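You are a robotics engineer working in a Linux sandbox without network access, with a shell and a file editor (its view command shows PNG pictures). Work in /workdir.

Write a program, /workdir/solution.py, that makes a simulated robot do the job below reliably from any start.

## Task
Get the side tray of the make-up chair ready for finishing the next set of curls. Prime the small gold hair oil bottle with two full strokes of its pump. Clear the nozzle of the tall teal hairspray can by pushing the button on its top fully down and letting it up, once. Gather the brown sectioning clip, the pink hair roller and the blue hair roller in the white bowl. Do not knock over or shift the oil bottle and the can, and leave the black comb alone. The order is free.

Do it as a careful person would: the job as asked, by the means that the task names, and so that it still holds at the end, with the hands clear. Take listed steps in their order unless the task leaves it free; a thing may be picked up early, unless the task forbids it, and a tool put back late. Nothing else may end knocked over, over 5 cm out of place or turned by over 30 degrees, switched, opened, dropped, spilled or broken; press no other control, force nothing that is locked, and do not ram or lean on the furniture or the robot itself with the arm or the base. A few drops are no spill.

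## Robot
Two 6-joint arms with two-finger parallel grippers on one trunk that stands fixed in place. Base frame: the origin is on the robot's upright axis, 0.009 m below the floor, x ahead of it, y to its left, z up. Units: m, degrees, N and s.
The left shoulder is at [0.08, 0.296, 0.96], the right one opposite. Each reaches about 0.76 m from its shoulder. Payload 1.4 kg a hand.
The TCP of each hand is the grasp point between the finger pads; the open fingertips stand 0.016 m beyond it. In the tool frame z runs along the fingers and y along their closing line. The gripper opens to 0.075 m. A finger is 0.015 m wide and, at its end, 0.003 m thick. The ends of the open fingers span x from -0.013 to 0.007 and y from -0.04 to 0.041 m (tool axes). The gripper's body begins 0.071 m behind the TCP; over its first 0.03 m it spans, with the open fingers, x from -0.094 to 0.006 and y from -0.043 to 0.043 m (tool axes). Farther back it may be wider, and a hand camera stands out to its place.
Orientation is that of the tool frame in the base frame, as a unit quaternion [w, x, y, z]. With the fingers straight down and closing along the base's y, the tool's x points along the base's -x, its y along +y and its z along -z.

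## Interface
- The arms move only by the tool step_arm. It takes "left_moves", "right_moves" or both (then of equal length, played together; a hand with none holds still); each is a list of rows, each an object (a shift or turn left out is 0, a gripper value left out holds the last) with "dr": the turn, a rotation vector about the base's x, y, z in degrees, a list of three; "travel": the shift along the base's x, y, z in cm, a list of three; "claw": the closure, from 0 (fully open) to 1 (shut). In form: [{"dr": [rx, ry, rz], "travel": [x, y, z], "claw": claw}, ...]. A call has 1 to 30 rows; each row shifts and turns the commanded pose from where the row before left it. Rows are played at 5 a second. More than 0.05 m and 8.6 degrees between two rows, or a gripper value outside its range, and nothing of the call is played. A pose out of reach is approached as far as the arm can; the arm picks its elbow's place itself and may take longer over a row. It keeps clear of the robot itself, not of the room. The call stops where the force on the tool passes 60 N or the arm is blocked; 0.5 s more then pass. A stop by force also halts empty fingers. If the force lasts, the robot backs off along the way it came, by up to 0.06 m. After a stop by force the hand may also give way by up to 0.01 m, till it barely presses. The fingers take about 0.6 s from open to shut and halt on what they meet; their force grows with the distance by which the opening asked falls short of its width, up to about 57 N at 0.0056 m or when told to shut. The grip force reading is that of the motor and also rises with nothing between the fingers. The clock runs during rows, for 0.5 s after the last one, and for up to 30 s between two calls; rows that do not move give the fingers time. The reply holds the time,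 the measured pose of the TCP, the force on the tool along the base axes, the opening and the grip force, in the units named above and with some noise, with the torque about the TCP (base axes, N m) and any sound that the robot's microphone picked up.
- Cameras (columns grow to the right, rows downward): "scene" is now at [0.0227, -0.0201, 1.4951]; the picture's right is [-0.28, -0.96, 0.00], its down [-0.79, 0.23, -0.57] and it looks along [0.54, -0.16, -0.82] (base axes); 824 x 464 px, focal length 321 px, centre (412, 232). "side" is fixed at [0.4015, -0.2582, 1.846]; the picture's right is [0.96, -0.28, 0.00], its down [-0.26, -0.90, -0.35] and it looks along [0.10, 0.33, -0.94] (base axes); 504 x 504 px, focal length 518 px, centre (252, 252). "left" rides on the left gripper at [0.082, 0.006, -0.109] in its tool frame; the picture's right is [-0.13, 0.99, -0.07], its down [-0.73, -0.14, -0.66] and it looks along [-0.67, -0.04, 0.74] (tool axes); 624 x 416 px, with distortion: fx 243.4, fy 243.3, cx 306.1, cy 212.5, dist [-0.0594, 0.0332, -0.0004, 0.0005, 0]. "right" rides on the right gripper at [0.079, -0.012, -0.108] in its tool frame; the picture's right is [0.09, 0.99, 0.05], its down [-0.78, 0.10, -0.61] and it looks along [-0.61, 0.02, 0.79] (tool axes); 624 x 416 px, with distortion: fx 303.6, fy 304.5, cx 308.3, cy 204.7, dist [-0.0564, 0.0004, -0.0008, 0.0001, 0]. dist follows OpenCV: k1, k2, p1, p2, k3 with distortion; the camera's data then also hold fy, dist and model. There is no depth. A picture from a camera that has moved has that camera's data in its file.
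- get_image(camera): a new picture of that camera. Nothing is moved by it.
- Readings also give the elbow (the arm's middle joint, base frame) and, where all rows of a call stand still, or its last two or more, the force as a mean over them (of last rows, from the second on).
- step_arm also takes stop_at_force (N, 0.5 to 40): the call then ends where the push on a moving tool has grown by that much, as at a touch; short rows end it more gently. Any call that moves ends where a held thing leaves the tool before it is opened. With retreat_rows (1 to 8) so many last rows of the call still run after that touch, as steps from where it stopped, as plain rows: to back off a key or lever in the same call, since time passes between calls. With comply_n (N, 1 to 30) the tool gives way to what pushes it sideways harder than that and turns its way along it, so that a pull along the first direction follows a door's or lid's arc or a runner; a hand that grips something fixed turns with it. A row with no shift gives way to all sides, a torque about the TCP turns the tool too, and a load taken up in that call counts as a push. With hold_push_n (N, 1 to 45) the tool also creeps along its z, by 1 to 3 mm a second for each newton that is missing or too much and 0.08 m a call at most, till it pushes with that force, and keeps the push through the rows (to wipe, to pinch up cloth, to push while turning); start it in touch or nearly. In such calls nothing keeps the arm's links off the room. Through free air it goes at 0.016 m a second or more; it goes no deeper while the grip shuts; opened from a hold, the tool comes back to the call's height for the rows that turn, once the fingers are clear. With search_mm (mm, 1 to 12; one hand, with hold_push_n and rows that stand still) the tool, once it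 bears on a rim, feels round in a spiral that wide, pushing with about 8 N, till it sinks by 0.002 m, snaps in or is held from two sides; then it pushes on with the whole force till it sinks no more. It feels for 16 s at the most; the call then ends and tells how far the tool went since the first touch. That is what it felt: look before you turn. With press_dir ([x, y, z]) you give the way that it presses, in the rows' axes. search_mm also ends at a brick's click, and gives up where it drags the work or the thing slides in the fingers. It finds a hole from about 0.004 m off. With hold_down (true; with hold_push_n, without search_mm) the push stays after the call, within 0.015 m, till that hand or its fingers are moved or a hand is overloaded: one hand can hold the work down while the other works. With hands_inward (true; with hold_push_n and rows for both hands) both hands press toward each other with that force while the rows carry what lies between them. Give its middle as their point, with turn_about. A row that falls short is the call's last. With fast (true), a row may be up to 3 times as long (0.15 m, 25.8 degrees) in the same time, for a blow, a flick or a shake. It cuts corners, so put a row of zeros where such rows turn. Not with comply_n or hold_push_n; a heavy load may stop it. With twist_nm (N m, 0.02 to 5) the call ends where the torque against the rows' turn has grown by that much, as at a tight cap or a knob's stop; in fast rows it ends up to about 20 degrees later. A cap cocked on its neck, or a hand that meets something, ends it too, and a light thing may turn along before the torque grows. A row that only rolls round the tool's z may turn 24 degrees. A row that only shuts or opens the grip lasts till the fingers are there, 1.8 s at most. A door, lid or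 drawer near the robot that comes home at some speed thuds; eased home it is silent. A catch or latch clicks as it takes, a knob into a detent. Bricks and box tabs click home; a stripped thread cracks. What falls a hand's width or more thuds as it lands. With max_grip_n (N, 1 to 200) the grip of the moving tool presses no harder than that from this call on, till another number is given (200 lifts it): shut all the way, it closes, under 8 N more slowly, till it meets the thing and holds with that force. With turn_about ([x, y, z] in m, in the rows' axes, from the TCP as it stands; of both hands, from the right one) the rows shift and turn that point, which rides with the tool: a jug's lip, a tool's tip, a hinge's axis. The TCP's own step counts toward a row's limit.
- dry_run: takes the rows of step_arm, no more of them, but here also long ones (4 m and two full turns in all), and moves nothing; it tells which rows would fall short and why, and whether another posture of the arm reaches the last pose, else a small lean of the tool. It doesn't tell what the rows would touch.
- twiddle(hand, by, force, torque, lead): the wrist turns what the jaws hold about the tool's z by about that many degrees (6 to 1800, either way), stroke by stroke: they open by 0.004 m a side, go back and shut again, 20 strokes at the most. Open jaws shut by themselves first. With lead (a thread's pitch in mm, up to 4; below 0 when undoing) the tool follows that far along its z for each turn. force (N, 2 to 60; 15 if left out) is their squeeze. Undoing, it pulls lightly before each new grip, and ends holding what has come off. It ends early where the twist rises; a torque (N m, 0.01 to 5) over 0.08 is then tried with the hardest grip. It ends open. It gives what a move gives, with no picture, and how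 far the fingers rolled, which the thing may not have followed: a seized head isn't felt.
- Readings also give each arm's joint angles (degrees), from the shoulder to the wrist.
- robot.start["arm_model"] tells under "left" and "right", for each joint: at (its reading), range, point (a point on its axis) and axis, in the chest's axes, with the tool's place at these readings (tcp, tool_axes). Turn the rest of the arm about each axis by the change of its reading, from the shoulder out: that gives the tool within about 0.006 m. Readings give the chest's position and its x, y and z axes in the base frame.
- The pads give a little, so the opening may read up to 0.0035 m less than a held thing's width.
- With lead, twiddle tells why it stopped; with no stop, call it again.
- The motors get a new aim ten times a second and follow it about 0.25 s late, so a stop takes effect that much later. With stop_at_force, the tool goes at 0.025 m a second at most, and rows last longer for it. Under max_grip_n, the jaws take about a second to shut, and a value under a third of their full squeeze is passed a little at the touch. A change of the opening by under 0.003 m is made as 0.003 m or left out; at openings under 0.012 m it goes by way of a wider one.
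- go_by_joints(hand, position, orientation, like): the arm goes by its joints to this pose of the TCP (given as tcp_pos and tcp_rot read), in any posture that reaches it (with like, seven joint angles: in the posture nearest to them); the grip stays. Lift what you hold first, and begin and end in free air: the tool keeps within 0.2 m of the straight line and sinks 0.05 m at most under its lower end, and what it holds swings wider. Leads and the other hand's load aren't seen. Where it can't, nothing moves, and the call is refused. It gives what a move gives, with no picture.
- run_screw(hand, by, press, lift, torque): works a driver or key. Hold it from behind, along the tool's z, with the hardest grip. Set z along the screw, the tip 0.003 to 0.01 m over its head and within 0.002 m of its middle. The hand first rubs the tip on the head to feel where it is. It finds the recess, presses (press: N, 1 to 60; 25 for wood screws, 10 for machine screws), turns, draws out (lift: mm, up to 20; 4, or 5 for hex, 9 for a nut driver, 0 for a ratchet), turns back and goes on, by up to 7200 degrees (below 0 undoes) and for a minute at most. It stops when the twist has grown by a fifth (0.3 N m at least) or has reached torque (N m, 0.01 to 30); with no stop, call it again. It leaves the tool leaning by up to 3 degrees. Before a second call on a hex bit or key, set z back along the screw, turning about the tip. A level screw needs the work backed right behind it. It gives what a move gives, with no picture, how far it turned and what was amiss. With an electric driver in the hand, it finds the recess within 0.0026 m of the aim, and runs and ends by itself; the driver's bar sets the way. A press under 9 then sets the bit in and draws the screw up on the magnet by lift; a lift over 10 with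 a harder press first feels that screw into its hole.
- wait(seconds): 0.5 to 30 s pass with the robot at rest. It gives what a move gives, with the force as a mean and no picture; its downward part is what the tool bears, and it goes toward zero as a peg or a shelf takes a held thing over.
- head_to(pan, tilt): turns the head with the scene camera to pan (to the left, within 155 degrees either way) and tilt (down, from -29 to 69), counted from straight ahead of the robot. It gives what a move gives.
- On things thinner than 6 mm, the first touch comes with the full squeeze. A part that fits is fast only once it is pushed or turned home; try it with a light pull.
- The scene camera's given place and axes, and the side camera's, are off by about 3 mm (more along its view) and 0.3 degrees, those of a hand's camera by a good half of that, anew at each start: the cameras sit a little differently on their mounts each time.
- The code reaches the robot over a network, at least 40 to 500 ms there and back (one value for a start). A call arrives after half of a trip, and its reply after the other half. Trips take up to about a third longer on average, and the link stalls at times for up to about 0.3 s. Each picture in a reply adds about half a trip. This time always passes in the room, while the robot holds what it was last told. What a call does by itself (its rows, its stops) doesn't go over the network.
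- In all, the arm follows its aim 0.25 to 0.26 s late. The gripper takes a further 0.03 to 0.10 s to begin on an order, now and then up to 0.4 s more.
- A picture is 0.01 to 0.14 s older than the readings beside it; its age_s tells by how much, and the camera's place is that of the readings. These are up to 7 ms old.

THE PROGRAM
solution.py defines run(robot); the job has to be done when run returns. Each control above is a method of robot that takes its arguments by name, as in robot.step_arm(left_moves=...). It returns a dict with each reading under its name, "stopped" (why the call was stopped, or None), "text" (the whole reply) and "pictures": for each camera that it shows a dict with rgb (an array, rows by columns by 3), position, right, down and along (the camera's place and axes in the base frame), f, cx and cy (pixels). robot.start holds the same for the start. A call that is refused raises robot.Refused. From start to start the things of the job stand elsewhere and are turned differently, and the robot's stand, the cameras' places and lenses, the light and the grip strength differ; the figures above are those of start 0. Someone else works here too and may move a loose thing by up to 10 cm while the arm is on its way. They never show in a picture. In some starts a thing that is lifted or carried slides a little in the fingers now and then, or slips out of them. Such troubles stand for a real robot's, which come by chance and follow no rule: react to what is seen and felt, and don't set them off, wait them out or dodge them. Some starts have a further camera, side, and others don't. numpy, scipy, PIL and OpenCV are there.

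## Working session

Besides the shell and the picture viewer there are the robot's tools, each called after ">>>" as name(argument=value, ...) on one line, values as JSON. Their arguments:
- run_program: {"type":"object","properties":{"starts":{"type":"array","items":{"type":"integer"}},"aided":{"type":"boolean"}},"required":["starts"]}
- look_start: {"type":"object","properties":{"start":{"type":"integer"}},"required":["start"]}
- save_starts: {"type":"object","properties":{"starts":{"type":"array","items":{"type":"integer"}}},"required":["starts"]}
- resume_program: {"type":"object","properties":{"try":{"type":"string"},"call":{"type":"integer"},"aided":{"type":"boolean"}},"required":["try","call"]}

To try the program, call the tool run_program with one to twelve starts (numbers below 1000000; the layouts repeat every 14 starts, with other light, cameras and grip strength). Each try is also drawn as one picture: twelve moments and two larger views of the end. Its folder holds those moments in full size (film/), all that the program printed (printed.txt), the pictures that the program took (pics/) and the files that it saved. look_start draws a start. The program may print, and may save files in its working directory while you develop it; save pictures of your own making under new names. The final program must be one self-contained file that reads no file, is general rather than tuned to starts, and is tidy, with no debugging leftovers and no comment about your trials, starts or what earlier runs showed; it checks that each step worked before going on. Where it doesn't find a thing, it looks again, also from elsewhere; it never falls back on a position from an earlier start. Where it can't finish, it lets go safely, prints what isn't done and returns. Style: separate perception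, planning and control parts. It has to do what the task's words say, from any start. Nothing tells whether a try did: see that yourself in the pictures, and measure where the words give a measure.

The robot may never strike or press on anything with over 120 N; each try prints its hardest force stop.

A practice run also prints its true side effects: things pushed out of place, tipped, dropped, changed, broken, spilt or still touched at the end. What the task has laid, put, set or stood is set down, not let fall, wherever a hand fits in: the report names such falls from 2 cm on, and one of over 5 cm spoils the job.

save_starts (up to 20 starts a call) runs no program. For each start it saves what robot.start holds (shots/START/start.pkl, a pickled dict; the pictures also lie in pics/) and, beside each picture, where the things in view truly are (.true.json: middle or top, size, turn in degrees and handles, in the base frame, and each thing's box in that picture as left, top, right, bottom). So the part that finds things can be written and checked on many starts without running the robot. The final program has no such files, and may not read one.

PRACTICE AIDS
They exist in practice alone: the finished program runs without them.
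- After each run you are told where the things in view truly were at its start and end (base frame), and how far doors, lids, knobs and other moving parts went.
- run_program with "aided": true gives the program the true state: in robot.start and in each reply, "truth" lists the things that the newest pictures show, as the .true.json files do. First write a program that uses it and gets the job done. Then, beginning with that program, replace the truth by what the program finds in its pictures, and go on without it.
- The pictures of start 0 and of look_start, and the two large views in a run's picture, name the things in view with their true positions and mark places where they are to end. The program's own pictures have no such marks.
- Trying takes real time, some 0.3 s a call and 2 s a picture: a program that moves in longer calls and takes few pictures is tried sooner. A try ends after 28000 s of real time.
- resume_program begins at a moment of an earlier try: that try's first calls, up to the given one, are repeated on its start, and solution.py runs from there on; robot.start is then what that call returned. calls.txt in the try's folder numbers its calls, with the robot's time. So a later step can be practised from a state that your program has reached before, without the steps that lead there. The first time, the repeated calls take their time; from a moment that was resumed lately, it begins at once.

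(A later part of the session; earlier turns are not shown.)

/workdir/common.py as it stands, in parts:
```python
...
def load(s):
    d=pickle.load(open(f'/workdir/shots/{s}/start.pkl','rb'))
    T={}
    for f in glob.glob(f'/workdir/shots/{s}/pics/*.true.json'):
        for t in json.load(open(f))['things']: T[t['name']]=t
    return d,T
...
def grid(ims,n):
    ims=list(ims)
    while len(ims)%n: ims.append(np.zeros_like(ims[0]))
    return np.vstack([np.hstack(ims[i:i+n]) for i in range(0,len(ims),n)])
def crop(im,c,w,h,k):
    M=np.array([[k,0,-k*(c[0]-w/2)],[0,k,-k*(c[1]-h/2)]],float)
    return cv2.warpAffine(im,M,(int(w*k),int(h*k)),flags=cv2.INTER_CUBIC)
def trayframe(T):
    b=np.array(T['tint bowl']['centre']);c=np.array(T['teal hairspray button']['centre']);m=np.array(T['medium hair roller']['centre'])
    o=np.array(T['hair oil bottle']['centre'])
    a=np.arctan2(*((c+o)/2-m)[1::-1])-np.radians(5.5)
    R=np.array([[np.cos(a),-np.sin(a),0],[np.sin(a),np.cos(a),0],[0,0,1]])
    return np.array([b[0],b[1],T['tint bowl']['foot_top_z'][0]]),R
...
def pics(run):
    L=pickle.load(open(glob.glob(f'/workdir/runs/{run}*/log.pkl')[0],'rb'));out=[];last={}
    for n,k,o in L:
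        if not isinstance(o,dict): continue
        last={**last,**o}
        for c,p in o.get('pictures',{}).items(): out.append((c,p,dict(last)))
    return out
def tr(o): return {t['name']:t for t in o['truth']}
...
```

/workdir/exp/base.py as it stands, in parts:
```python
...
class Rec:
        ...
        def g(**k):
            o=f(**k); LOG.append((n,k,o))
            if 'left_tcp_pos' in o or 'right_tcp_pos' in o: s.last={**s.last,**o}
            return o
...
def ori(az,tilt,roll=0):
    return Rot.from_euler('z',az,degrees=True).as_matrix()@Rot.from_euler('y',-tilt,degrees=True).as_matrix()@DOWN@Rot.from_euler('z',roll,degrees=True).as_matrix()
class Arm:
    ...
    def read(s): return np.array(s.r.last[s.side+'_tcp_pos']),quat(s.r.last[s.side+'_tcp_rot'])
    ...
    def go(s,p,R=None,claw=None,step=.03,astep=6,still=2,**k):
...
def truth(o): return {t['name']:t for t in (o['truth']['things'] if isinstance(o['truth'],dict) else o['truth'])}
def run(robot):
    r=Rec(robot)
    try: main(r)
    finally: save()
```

View /workdir/v/a.png

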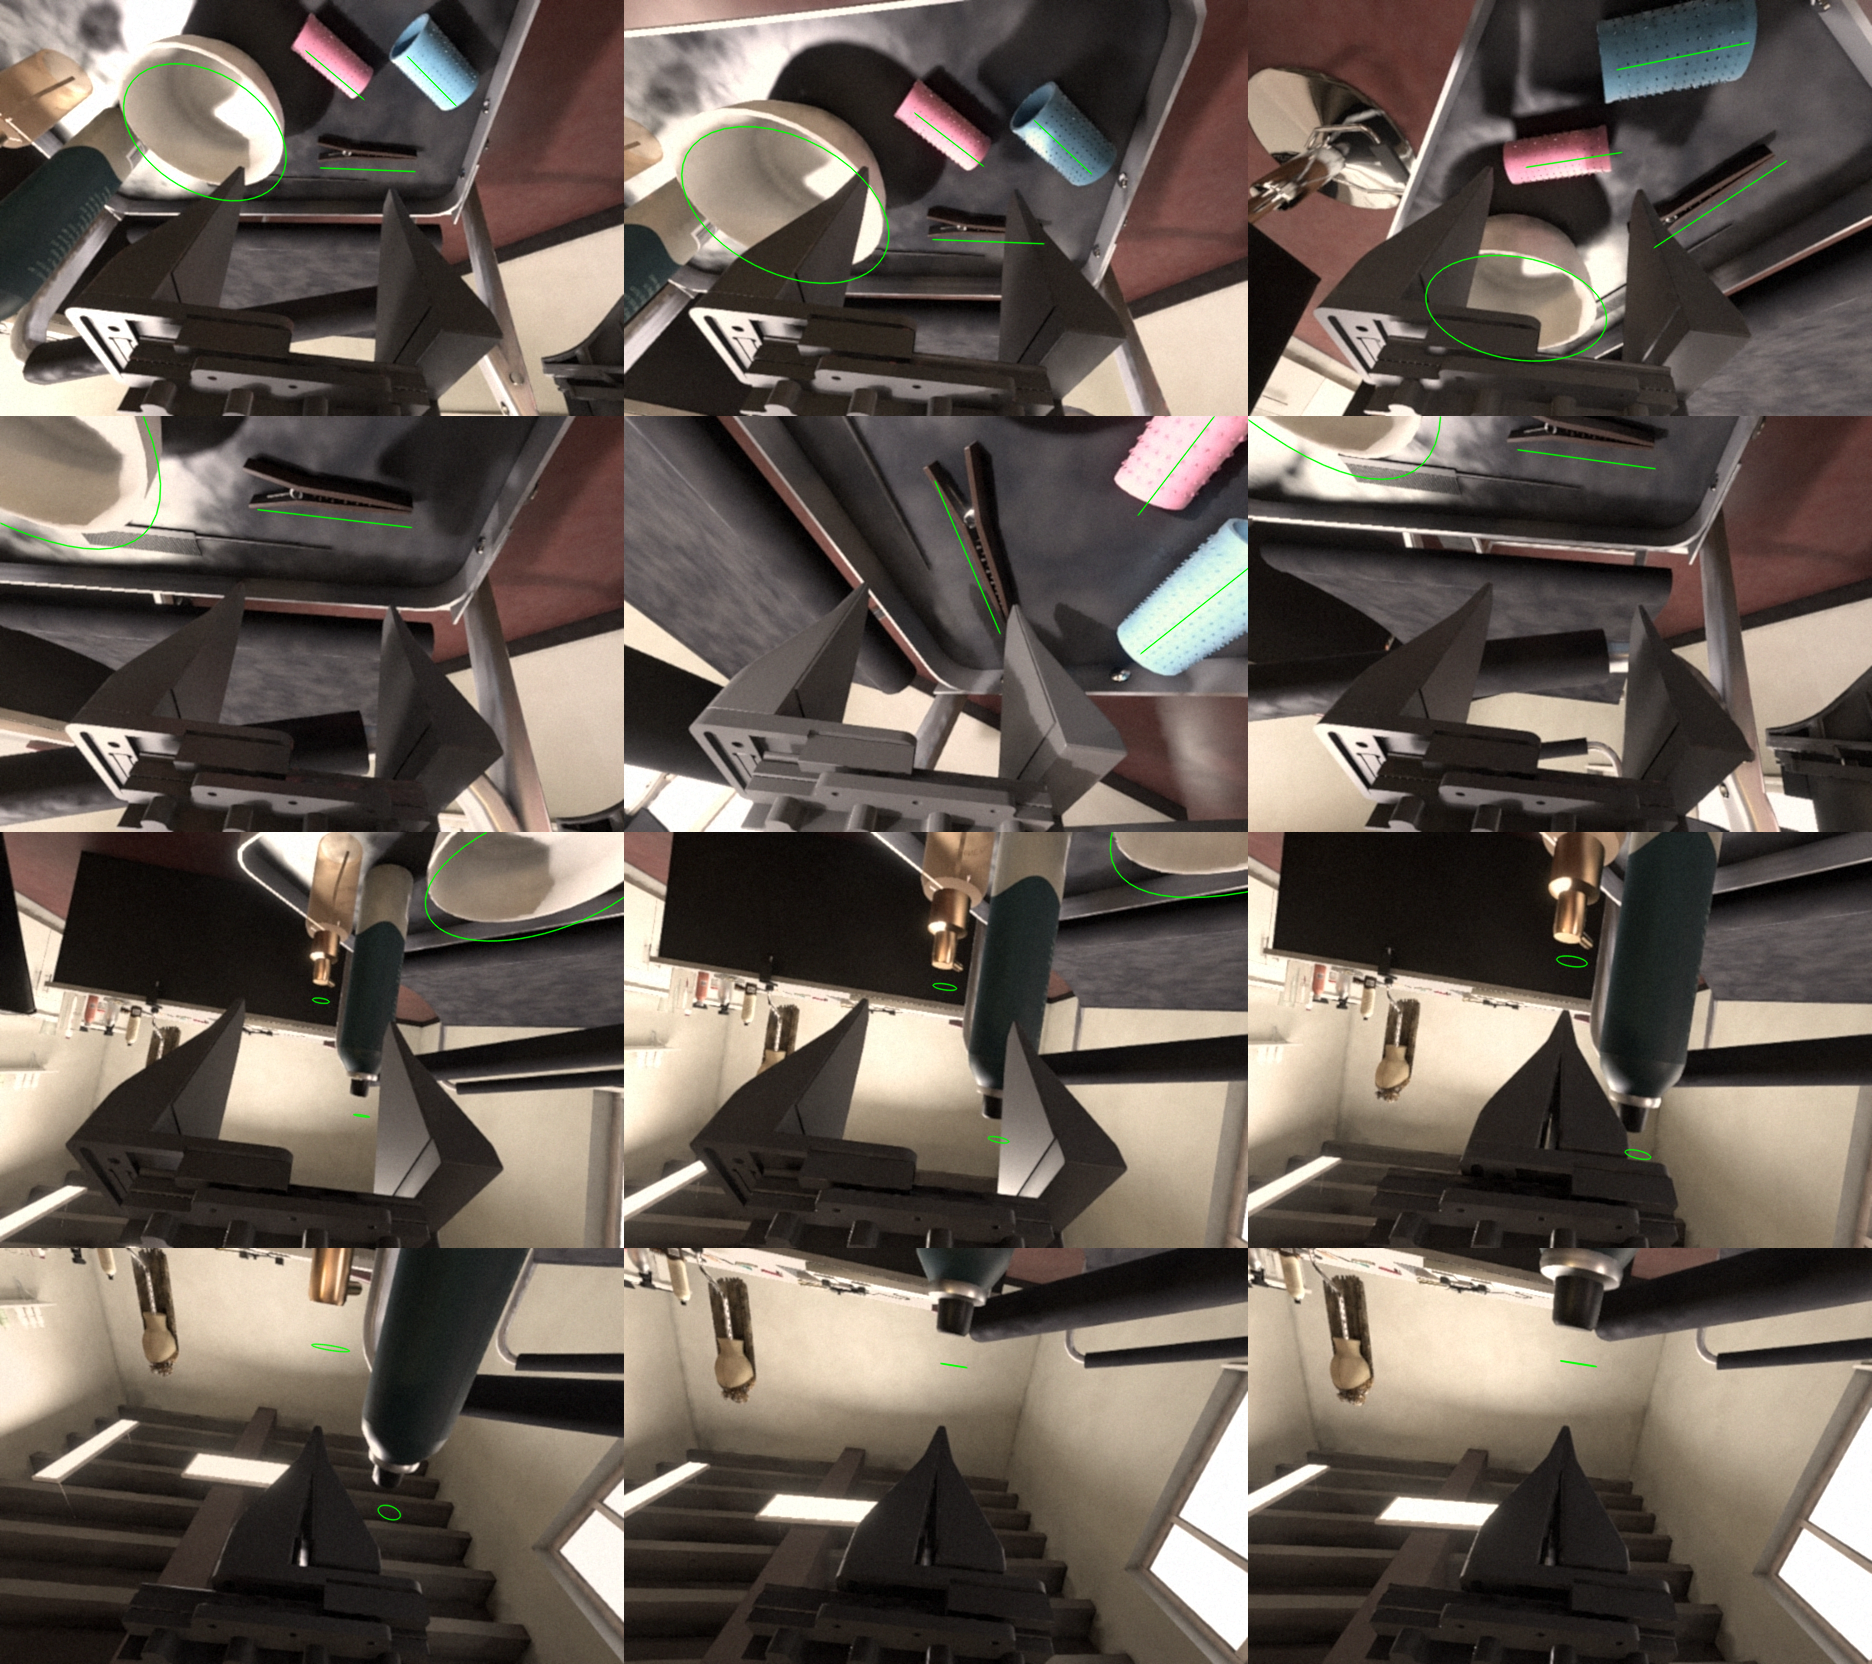

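```bash
cd /workdir; python3 -c "
from common import *
P=[x for x in pics('002')[4:] if x[0]=='right']
ims=[crop(P[i][1]['rgb'][:,:,::-1],c,w,w,600/w) for i,c,w in ((8,(325,70),150),(6,(340,130),300),(11,(330,50),120),(4,(345,120),240),(3,(470,150),150),(0,(200,110),200))]
cv2.imwrite('v/a.png',(255*(grid(ims,3)/255.)**.7).astype(np.uint8))
"
```

```text
(no output)
```

View /workdir/v/a.png

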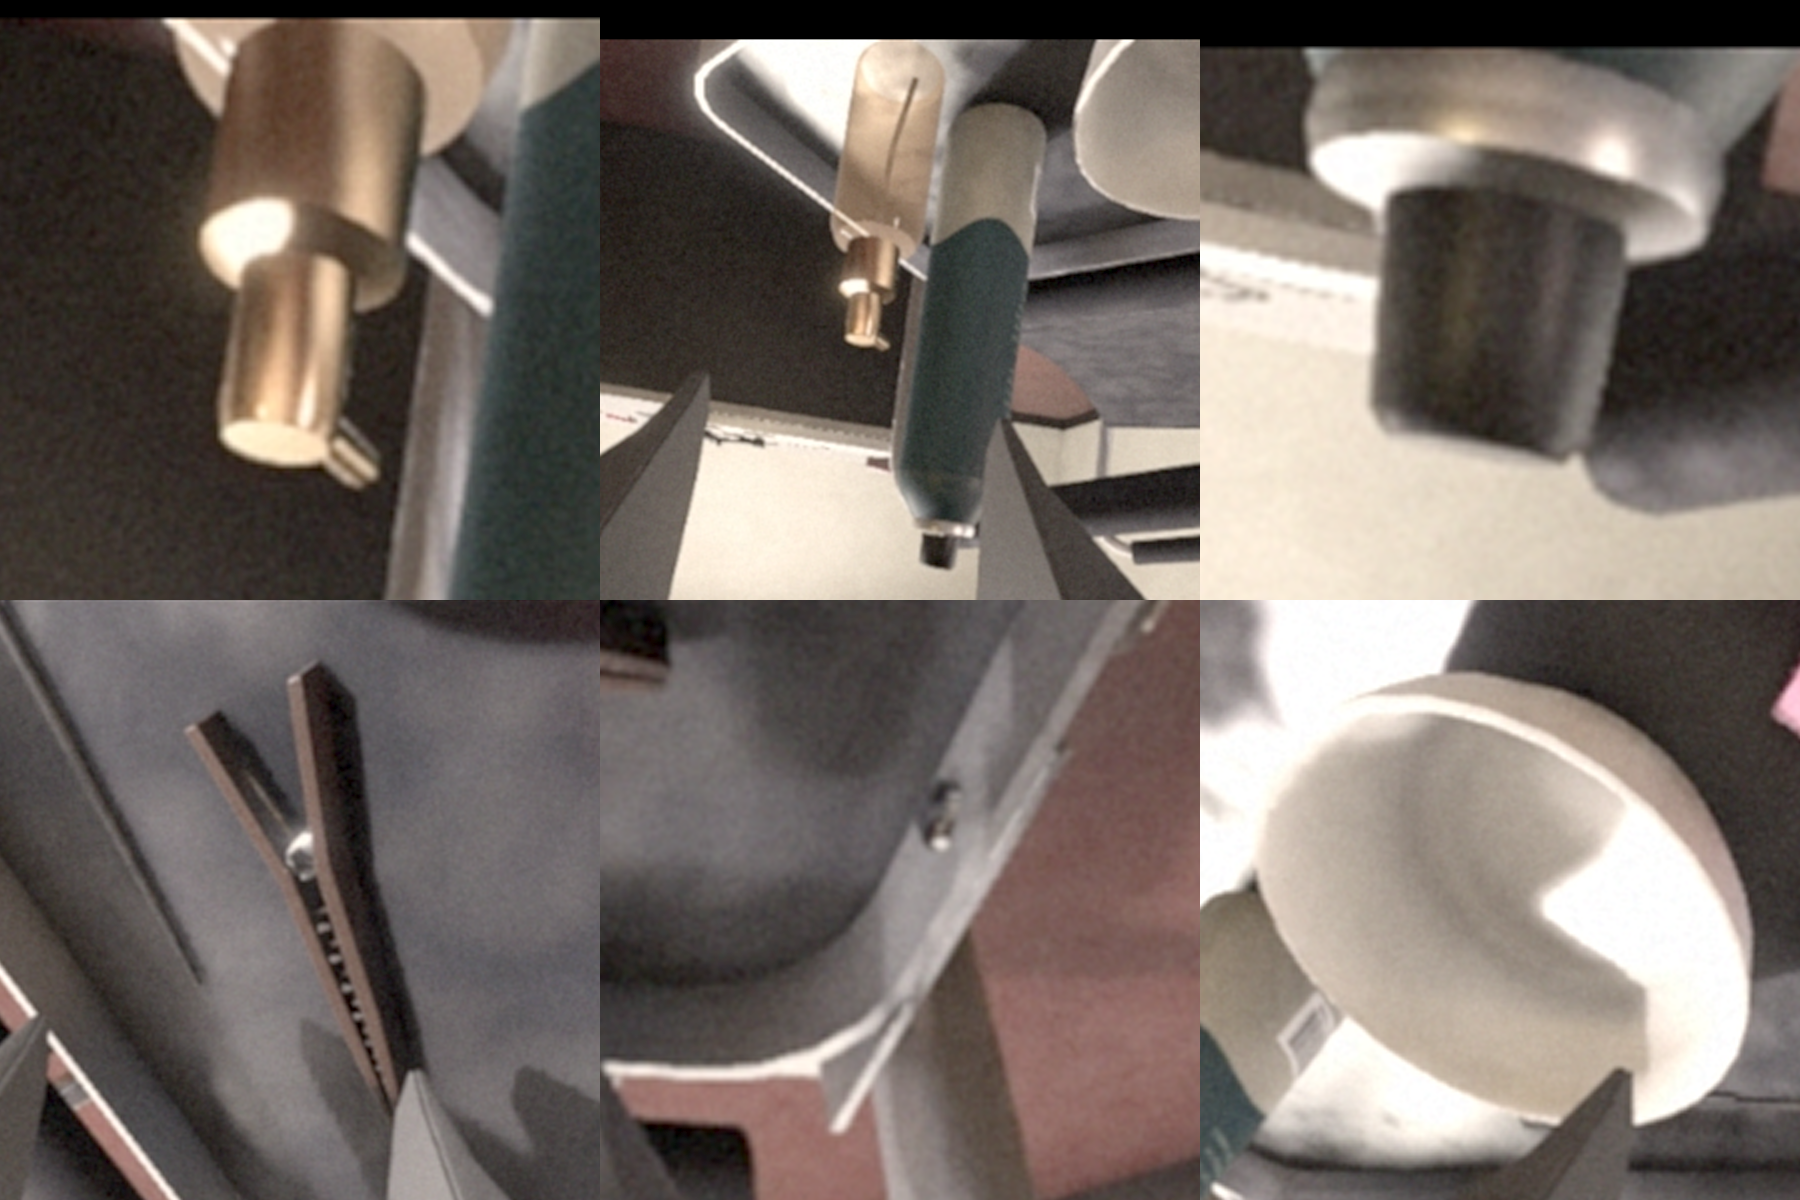

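```bash
cd /workdir; mkdir -p src; cat > fit0.py <<'E'
import copy, numpy as np, cv2
from scipy.spatial.transform import Rotation as Rot
def unit(v): v=np.asarray(v,float); return v/np.maximum(np.linalg.norm(v,axis=-1,keepdims=True),1e-12)
def rotz(a): return Rot.from_rotvec([0,0,a]).as_matrix()
class View:
    def __init__(s,p):
        s.rgb=p['rgb'];s.origin=np.array(p['position'],float)
        s.axes=Rot.from_matrix(np.array([p['right'],p['down'],p['along']],float).T).as_matrix()
        s.f=np.array([p['f'],p.get('fy',p['f'])]);s.c=np.array([p['cx'],p['cy']])-.5
        s.dist=np.array(p.get('dist',np.zeros(5)),float)
        s.tone=cv2.GaussianBlur(np.log(s.rgb.astype(np.float32)+30),(0,0),.7)
    def project(s,X):
        L=(X-s.origin)@s.axes;z=np.maximum(L[...,2],1e-3)
        x,y=np.clip(L[...,0]/z,-2,2),np.clip(L[...,1]/z,-1.4,1.4)
        k1,k2,p1,p2,k3=s.dist;r=np.minimum(x*x+y*y,3);g=1+r*(k1+r*(k2+r*k3))
        return np.stack([x*g+2*p1*x*y+p2*(r+2*x*x),y*g+p1*(r+2*y*y)+2*p2*x*y],-1)*s.f+s.c
    def inside(s,px,m=3):
        h,w=s.rgb.shape[:2];return (px[...,0]>m)&(px[...,1]>m)&(px[...,0]<w-1-m)&(px[...,1]<h-1-m)
    def moved(s,R,t,about):
        v=copy.copy(s);v.origin=about+R@(s.origin-about)+t;v.axes=R@s.axes;return v
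def sample(img,px): 
    return cv2.remap(img,px[...,0].astype(np.float32),px[...,1].astype(np.float32),cv2.INTER_LINEAR,borderMode=cv2.BORDER_REPLICATE)
def rim(a,b,r,step=.008):
    P=[];T=[]
    for k,(sx,sy) in enumerate(((1,1),(-1,1),(-1,-1),(1,-1))):
        t=(k+np.linspace(0,1,7))*np.pi/2
        P.append(np.stack([sx*(a-r)+r*np.cos(t),sy*(b-r)+r*np.sin(t),0*t],-1));T.append(np.stack([-np.sin(t),np.cos(t),0*t],-1))
    for s in (1,-1):
        t=np.linspace(-1,1,50)[1:-1];P.append(np.stack([t*(a-r),s*b+0*t,0*t],-1));T.append(np.tile([1.,0,0],(len(t),1)))
        t=np.linspace(-1,1,25)[1:-1];P.append(np.stack([s*a+0*t,t*(b-r),0*t],-1));T.append(np.tile([0,1.,0],(len(t),1)))
    return np.vstack(P),np.vstack(T)
def lathe(prof,rings,eye,counts):
    prof=np.array(prof);P=[];T=[];W=[];D=np.hypot(*eye[:2]);ph=np.arctan2(eye[1],eye[0])
    for (r0,z0),(r1,z1),n in zip(prof[:-1],prof[1:],counts):
        if not n: continue
        t=(np.arange(n)+.5)/n;r=r0+(r1-r0)*t;z=z0+(z1-z0)*t;s=(r1-r0)/(z1-z0);c=(r+s*(eye[2]-z))/D
        for sg in (1,-1):
            a=ph+sg*np.arccos(np.clip(c,-1,1))
            P.append(np.stack([r*np.cos(a),r*np.sin(a),z],-1));T.append(np.stack([s*np.cos(a),s*np.sin(a),1+0*a],-1));W.append(abs(c)<.99)
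    for i,n in rings:
        r,z=prof[i];a=ph+(np.arange(n)+.5)/n*2*np.pi
        P.append(np.stack([r*np.cos(a),r*np.sin(a),z+0*a],-1));T.append(np.stack([-np.sin(a),np.cos(a),0*a],-1));W.append(np.ones(n,bool))
    P=np.vstack(P);W=np.concatenate(W)
    return P,np.vstack(T),W&~hidden(prof,P,eye)
def hidden(prof,P,eye):
    prof=np.array(prof)
    Q=P[:,None]+unit(eye-P)[:,None]*np.geomspace(.002,.25,30)[:,None]
    return (np.hypot(Q[...,0],Q[...,1])<np.interp(Q[...,2],prof[:,1],prof[:,0],0,0)-.0002).any(1)
def candidates(v,px,nm,reach,ridge):
    o=np.arange(-reach-4,reach+4.1,.5);tg=nm[:,::-1]*[1,-1]
    I=sum(sample(v.tone,px[:,None]+k*tg[:,None]+o[:,None]*nm[:,None]) for k in (-1,0,1))/3
    if ridge:
        I=I.mean(-1);g=np.maximum(2*I[:,4:-4]-I[:,:-8]-I[:,8:],0)/4;o=o[4:-4]
    else: g=np.linalg.norm(I[:,2:]-I[:,:-2],axis=-1);o=o[1:-1]
    a,b,c=g[:,:-2],g[:,1:-1],g[:,2:];pk=(b>a)&(b>=c)
    off=o[1:-1]+.25*(a-c)/np.minimum(a-2*b+c,-1e-9)*pk
    return off,pk*b*b/(b*b+.08**2)
def fit(model,x0,sig,sched,xp=None):
    x=np.array(x0,float);xp=x.copy() if xp is None else xp;sig=np.array(sig,float)
    for s in sched:
        parts=model(x);O=[];Wt=[];N=[];PX=[]
        for v,P,T,w,ridge in parts:
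            px=v.project(P);d=unit(v.project(P+1e-4*T)-px);nm=d[:,::-1]*[1,-1]
            o,wt=candidates(v,px,nm,int(3*s+3),ridge);O.append(o[:,:] if ridge else o[:,3:-3]);Wt.append((wt if ridge else wt[:,3:-3])*(w*v.inside(px))[:,None]);N.append(nm);PX.append(px)
        O,Wt,N,PX=map(np.vstack,(O,Wt,N,PX))
        J=np.stack([((np.vstack([v.project(P) for v,P,*_ in model(x+.01*sig*e)])-PX)*N).sum(1)/.01 for e in np.eye(len(x))],1)
        J=np.clip(J,-300,300)
        d=np.zeros(len(x))
        for it in range(10):
            r=O-(J@d)[:,None];w=Wt*np.exp(-r*r/2/s/s);tot=w.sum(1);m=(w*O).sum(1)/(tot+1e-9);c=tot/(tot+.15)/(s*s*2)
            H=J.T@(J*c[:,None])+np.eye(len(x))
            d=np.linalg.solve(H,J.T@(c*m)-(x-xp)/sig)
        x=x+d*sig
    return x,np.sqrt(np.diag(np.linalg.inv(H)))*sig,np.minimum(tot,1).sum()/max((Wt.sum(1)>0).sum(),1)
def show(parts,k=1):
    im=cv2.resize(parts[0][0].rgb[:,:,::-1],None,fx=k,fy=k,interpolation=cv2.INTER_CUBIC)
    for v,P,T,w,_ in parts:
        for q in v.project(P)[np.asarray(w*np.ones(len(P)))>0]: cv2.circle(im,tuple(np.round(((q+.5)*k-.5)*16).astype(int)),14,(0,255,0),-1,cv2.LINE_AA,4)
    return im
E
cat > t1.py <<'E'
from common import *
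from fit0 import *
res=[]
for s in range(20):
    d,T=load(s);O,R=trayframe(T)
    vs=[View(d['pictures'][c]) for c in ('scene','side')]
    def model(x):
        P,Tn=rim(*x[4:7]);M=R@rotz(x[3])
        return [(v.moved(Rot.from_rotvec(x[7+3*i:10+3*i]).as_matrix(),0,v.origin),O+R@x[:3]+P@M.T,Tn@M.T,1,True) for i,v in enumerate(vs)]
    x,sd,q=fit(model,[-.003,.025,.022,.035,.246,.128,.028]+[0]*6,[.01,.01,.01,.03,.005,.005,.005]+[.005]*6,[4,3,2,1.5,1,.7])
    res.append(x);print(s,(x*1000).round(1),round(q,2))
print(np.median(res,0).round(4),np.std(res,0).round(4))
E
python3 t1.py 2>&1 | tail -8
```

```text
  -2. ] 0.79
19 [ 1.000e+00  2.940e+01  1.690e+01  3.610e+01  2.457e+02  1.314e+02
  3.110e+01 -3.300e+00 -9.000e-01 -3.000e-01  3.000e+00 -8.000e-01
 -1.000e-01] 0.68
[-1.400e-03  2.610e-02  2.730e-02  3.680e-02  2.435e-01  1.298e-01
  3.140e-02 -1.000e-03  3.000e-03  1.000e-04 -4.000e-04  1.500e-03
  2.000e-04] [0.0044 0.005  0.0069 0.0022 0.0019 0.0011 0.0005 0.0024 0.0034 0.0016
 0.0026 0.0035 0.0019]
```

```bash
cd /workdir; cat > t2.py <<'E'
from common import *
from fit0 import *
np.set_printoptions(suppress=True,linewidth=200)
P=pics('002');T=tr(P[0][2]);O,R=trayframe(T)
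P=[x for x in P[4:] if x[0]=='right']
def can(s): return [(s[0],0),(s[0],s[1]),(s[2],.207),(s[3],.215),(s[4],s[5]-1e-4),(s[6],s[5]),(s[6],s[7]),(s[8],s[7]+1e-4),(s[9],.2455)]
def bot(s): return [(s[0],0),(s[1],s[2]),(s[3],s[4]),(s[3],s[5]),(s[6],s[5]+1e-4),(s[7],.1395)]
c0=[.0275,.195,.024,.020,.015,.221,.0163,.227,.0095,.009];b0=[.023,.023,.088,.0125,.093,.118,.007,.007]
cb=np.array(T['teal hairspray button']['handles'][0][:2]+[O[2]]);bb=np.array(T['oil pump']['handles'][0][:2]+[O[2]])
ids=[6,7,8,9,10,11]
vs=[View(P[i][1]) for i in ids];tcp=[np.array(P[i][2]['right_tcp_pos']) for i in ids]
def one(i,e,cs,bs,db=np.zeros(3)):
    v=vs[i].moved(Rot.from_rotvec(e[:3]).as_matrix(),e[3:],tcp[i]);out=[]
    p,t,w=lathe(can(cs),[(0,16),(6,16),(8,16)],v.origin-cb,[16,2,2,2,0,2,0,5]);out.append((v,p+cb,t,w,False))
    p,t,w=lathe(bot(bs),[(0,16),(1,16),(2,16),(3,24),(5,20)],v.origin-bb-db,[10,0,6,0,6]);out.append((v,p+bb+db,t,w,False))
    p,t=rim(.2435,.1298,.031);M=R@rotz(.0368);p=O+R@[-.0014,.026,.026]+p@M.T;out.append((v,p,t@M.T,.3*~hidden(can(cs),p-cb,v.origin-cb),True))
    return out
E=[]
for i in range(6):
    e,sd,q=fit(lambda e:one(i,e,c0,b0),E[-1] if i else [0,-.035,0,0,0,.008],[.02]*3+[.005]*3,[8,6,4,3,2,1.5,1]);E.append(e)
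    print(np.degrees(e[:3]).round(1),(e[3:]*1000).round(1),round(q,2))
def model(x): return sum([one(i,x[21+6*i:27+6*i],x[:10],x[10:18],x[18:21]) for i in range(6)],[])
x,sd,q=fit(model,np.r_[c0,b0,0,0,0,np.ravel(E)],[.0002]+[.003]*9+[.0005]+[.003]*7+[.0004]*3+([.02]*3+[.005]*3)*6,[3,2,1.5,1,1,.7])
print((x[:21]*1000).round(1),(sd[:21]*1000).round(1),q)
for i in range(6): e=x[21+6*i:27+6*i];print(np.degrees(e[:3]).round(1),(e[3:]*1000).round(1))
m=model(x)
cv2.imwrite('v/a.png',grid([show(m[3*i:3*i+3],2)[:700,450:950] for i in range(6)],3))
E
time python3 t2.py
```

```text
[-0.3 -3.5 -0.7] [-6.7  4.3 10. ] 0.49
[-0.2 -3.6 -0.4] [-6.3  4.1 10.6] 0.48
[-0.7 -2.8  0.3] [-2.9  5.5 12.9] 0.43
[-0.2 -3.5  0.6] [-9.4  3.6 14.6] 0.7
[-1.1 -4.5  0.6] [-9.7  3.  12.9] 0.61
[-1.3 -5.4  0.7] [-10.5   4.7  13.1] 0.55
[ 27.4 196.5  26.4  21.4  16.5 222.1  17.1 227.5   8.9   7.7  23.1  20.6  90.1  13.6  93.4 115.2   7.9   7.7   0.4   0.    0.7] [0.1 2.6 0.3 0.3 1.7 2.5 0.2 0.2 0.2 0.2 0.3 0.2 0.3 0.1 0.3 0.2 0.2 0.1 0.4 0.2 0.3] 0.5309955832261413
[-0.4 -3.4 -0.7] [-6.2  4.7 10.9]
[-0.2 -3.2 -0.4] [-5.9  3.6 11.6]
[-0.4 -3.1 -0.5] [-5.9  4.2 12. ]
[ 0.3 -2.9  1.2] [-8.4  2.5 15.5]
[-0.8 -4.9  0.7] [-9.6  4.  12.5]
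[-0.7 -6.4  0.6] [-8.8  5.7 12.8]
real	0m3.964s
user	0m4.677s
sys	0m0.119s
```

View /workdir/v/a.png

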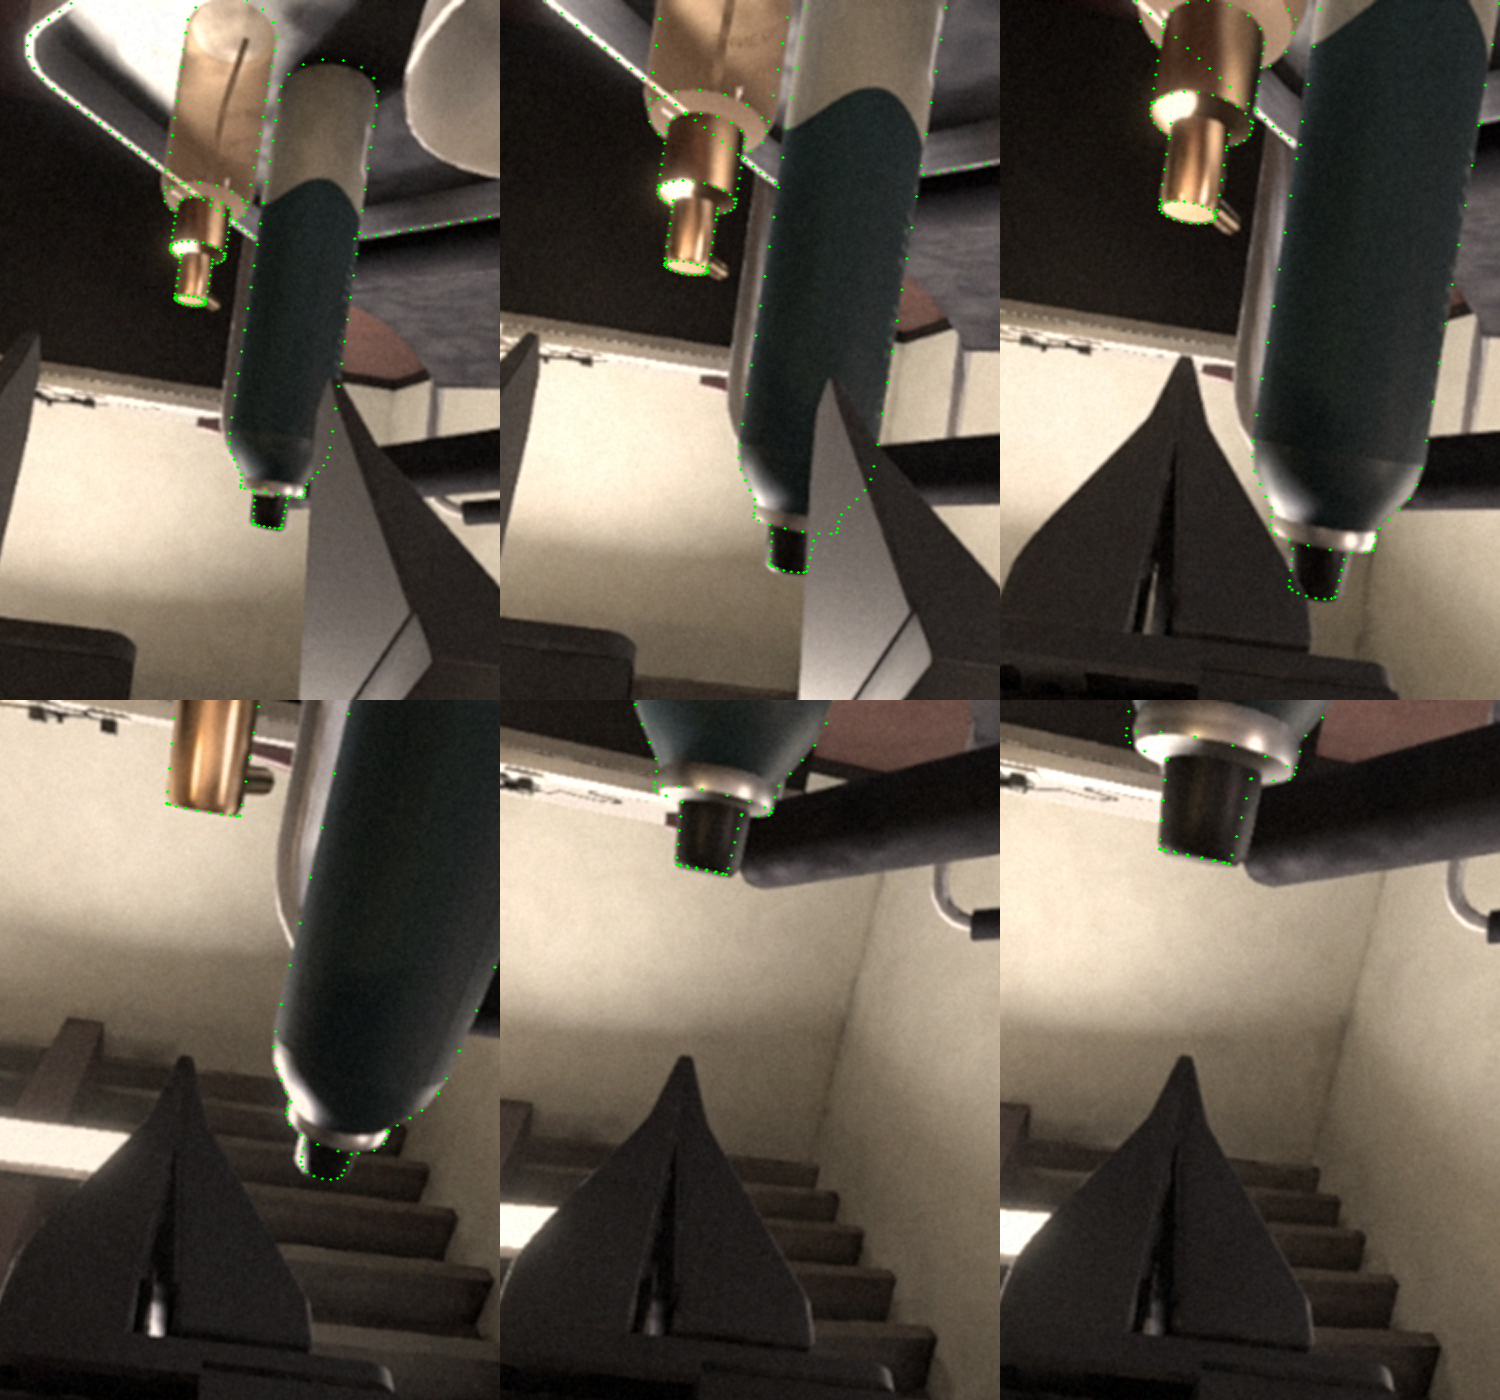

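```bash
cd /workdir; cat > exp/e2.py <<'E'
def main(r):
    T=truth(r.start)
    a=Arm(r,'right')
    a.go(a.p+[-.02,0,.07],ori(0,30),claw=1)
    tip=np.array([.005,0,.013])
    for name,body,tilt,err in (('oil pump','hair oil bottle',50,[-.006,.004,.012]),('teal hairspray button','firm hold hairspray can',60,[-.008,.004,.012])):
        pu=np.array(T[name]['handles'][0])
        az=a.az(pu);e=np.array([np.cos(np.radians(az)),np.sin(np.radians(az)),0]);R=ori(az,tilt)
        p=pu-R@tip-err
        a.go(p-.1*e+[0,0,.03],R);r.get_image(camera='right')
        a.go(p+[0,0,.03])
        a.go(p+[0,0,.015],step=.005);r.get_image(camera='right')
        d=a.p-a.read()[0];d[2]=0
        a.go(a.p+d-[0,0,.005],step=.005)
        for i in range(22):
            o=a.go(a.p-[0,0,.004],still=2)
            t=truth(o);print('    ',a.read()[0],o.get('right_mean force'),t[name]['now'],t[name]['handles'],t.get(body,{}).get('tilt'))
            if i%4==2: r.get_image(camera='right')
            if o['right_contact_force'][2]>36 or t.get(body,{}).get('tilt',0)>2: break
        r.get_image(camera='right')
        while a.p[2]<p[2]+.015:
            o=a.go(a.p+[0,0,.008],step=.004);t=truth(o);print('    ',a.read()[0],o.get('right_mean force'),t[name]['now'],t[name]['handles'],t.get(body,{}).get('tilt'))
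        a.go(p-.1*e+[0,0,.03],R)
E
cat exp/base.py exp/e2.py > solution.py; sed -i 's/^    finally: save()/    finally: save(); print(" "*2500)/' solution.py exp/base.py
```

```text
(no output)
```

>>> run_program(starts=[10], aided=true)

```text
start 10: the program ran to its end; ended at 103 s after 70 calls; force stops 0; side effects: none; picture: runs/003_start10/film.png
truly, at the start (base frame, m): oil pump middle [0.596, -0.218, 0.906], slid to -0.0 (shut 0.0, open 0.007); teal hairspray button middle [0.617, -0.157, 1.013], slid to -0.0 (shut 0.0, open 0.003); sectioning clip middle [0.437, 0.048, 0.783], turned -45.0 degrees; tint bowl middle [0.494, -0.098, 0.806], turned 97.0 degrees; small hair roller middle [0.389, -0.051, 0.79], turned 97.0 degrees; medium hair roller middle [0.334, 0.007, 0.793], turned 97.0 degrees; hair oil bottle middle [0.594, -0.22, 0.835], turned 127.0 degrees; firm hold hairspray can middle [0.617, -0.157, 0.89], turned 69.0 degrees; tail comb middle [0.547, 0.014, 0.778], turned 137.0 degrees; brown clip jaw middle [0.43, 0.04, 0.783], turned to -0.0 degrees (shut 0.0, open 32.0)
truly, at the end (base frame, m): oil pump middle [0.585, -0.219, 0.906], slid to -0.0 (shut 0.0, open 0.007); teal hairspray button middle [0.617, -0.157, 1.013], slid to -0.0 (shut 0.0, open 0.003); sectioning clip middle [0.437, 0.048, 0.783], turned -45.0 degrees; tint bowl middle [0.494, -0.098, 0.806], turned 97.0 degrees; small hair roller middle [0.389, -0.051, 0.79], turned 97.0 degrees; medium hair roller middle [0.334, 0.007, 0.793], turned 97.0 degrees; firm hold hairspray can middle [0.617, -0.157, 0.89], turned 69.0 degrees; hair oil bottle middle [0.583, -0.22, 0.835], turned 125.0 degrees; tail comb middle [0.547, 0.014,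 0.778], turned 137.0 degrees; brown clip jaw middle [0.43, 0.04, 0.783], turned to -0.0 degrees (shut 0.0, open 32.0)
truly, parts that move: oil pump slides from 0 (shut) to 7 (open) mm: -0 at the start, -0 to -0 on the way, -0 at the end; teal hairspray button slides from 0 (shut) to 3 (open) mm: -0 at the start, -0 to 3 on the way, -0 at the end; brown clip jaw turns from 0 (shut) to 32 (open) degrees: -0 at the start, -0 to -0 on the way, -0 at the end
```

```bash
cd /workdir; cat > t3.py <<'E'
from common import *
import sys
np.set_printoptions(suppress=True,linewidth=200)
L=pickle.load(open(glob.glob(f'runs/{sys.argv[1]}*/log.pkl')[0],'rb'))
for i,(n,k,o) in enumerate(L):
    if n=='cmd' and i%2==0:
        r=L[i-1][2];t=tr(r);p=np.array(r[k+'_tcp_pos']);nm='oil pump' if p[2]<.97 else 'teal hairspray button'
        print(round(o[0][2],3),p,r.get(k+'_mean force'),r[k+'_ft_torque'][1],t[nm]['now'],t[nm]['handles'][0])
E
python3 t3.py 003; python3 -c "
from common import *
P=[x for x in pics('003')[4:] if x[0]=='right']
ims=[crop(p[1]['rgb'][:,:,::-1],(320,160),160,200,1.8) for p in P]
cv2.imwrite('v/a.png',(255*(grid(ims,6)/255.)**.7).astype(np.uint8))
"
```

```text
0.954 [ 0.3741 -0.3     0.9535] [2.07, -0.52, 1.47] 0.04 -0.0 [0.594, -0.22, 0.916]
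0.946 [ 0.4907 -0.2406  0.9448] [-4.64, -1.08, -0.53] 0.07 -0.0 [0.594, -0.22, 0.916]
0.926 [ 0.5936 -0.225   0.9334] [-0.03, 0.1, 2.23] 0.06 -0.0 [0.594, -0.22, 0.916]
0.922 [ 0.5936 -0.225   0.9293] [0.41, -0.29, 2.6] 0.09 -0.0 [0.594, -0.22, 0.916]
0.918 [ 0.5935 -0.2249  0.9249] [0.67, -0.5, 2.43] 0.11 -0.0 [0.594, -0.22, 0.916]
0.914 [ 0.5942 -0.225   0.9211] [0.57, -0.33, 2.52] 0.05 -0.0 [0.594, -0.22, 0.916]
0.894 [ 0.6019 -0.2243  0.9154] [0.12, -0.02, 3.92] -0.04 -0.0 [0.595, -0.219, 0.916]
0.89 [ 0.6036 -0.2238  0.9148] [0.31, 0.1, 3.73] -0.1 -0.0 [0.595, -0.219, 0.916]
0.886 [ 0.606  -0.2233  0.9133] [-0.19, -0.2, 4.72] -0.02 -0.0 [0.595, -0.219, 0.916]
0.882 [ 0.6078 -0.2233  0.9132] [0.05, -0.41, 4.69] -0.05 -0.0 [0.597, -0.219, 0.916]
0.882 [ 0.6131 -0.2226  0.9132] [-0.45, -0.4, 2.89] -0.03 -0.0 [0.602, -0.218, 0.917]
0.89 [ 0.6091 -0.2236  0.9133] [-0.83, -0.56, 1.0] -0.07 -0.0 [0.598, -0.218, 0.916]
0.898 [ 0.6059 -0.2237  0.9135] [-0.55, -0.41, 0.19] -0.13 -0.0 [0.595, -0.219, 0.916]
0.906 [ 0.6025 -0.2243  0.9143] [-0.36, -0.39, -1.14] -0.1 -0.0 [0.592, -0.219, 0.916]
0.914 [ 0.5974 -0.2251  0.9149] [0.09, -0.18, -1.86] -0.06 -0.0 [0.587, -0.22, 0.916]
0.922 [ 0.5938 -0.2257  0.9159] [-0.21, 0.2, -2.68] -0.09 -0.0 [0.584, -0.22, 0.916]
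0.93 [ 0.592  -0.2256  0.9205] [-0.82, -0.46, -2.57] -0.03 -0.0 [0.583, -0.22, 0.916]
0.938 [ 0.5913 -0.226   0.9288] [-0.11, -0.13, -3.32] -0.09 -0.0 [0.583, -0.22, 0.916]
0.946 [ 0.496  -0.2399  0.9446] [4.71, 0.55, 0.61] 0.03 -0.0 [0.583, -0.22, 0.916]
1.051 [ 0.52   -0.1888  1.0457] [2.01, -0.15, -0.99] 0.03 -0.0 [0.617, -0.157, 1.022]
1.031 [ 0.6168 -0.1634  1.0399] [-0.46, -0.55, 1.91] 0.05 -0.0 [0.617, -0.157, 1.022]
1.027 [ 0.6165 -0.1641  1.0338] [-0.22, 0.01, 1.76] 0.09 -0.0 [0.617, -0.157, 1.022]
1.023 [ 0.6168 -0.1635  1.0318] [0.68, -0.47, 2.13] 0.12 -0.0 [0.617, -0.157, 1.022]
1.019 [ 0.616  -0.1635  1.0268] [-0.73, -0.53, 1.7] 0.04 -0.0 [0.617, -0.157, 1.022]
0.999 [ 0.6223 -0.1622  1.02  ] [1.64, -0.01, 3.84] 0.07 0.0023 [0.618, -0.157, 1.02]
0.995 [ 0.6233 -0.1618  1.0194] [0.94, -0.14, 3.99] 0.1 0.0027 [0.619, -0.157, 1.02]
0.991 [ 0.6242 -0.1613  1.019 ] [0.5, 0.27, 3.9] 0.01 0.003 [0.62, -0.157, 1.019]
0.987 [ 0.6256 -0.161   1.0185] [0.4, -0.21, 4.4] -0.05 0.003 [0.621, -0.156, 1.019]
0.967 [ 0.6324 -0.1595  1.017 ] [0.16, -0.39, 5.73] 0.0 0.003 [0.628, -0.155, 1.02]
```

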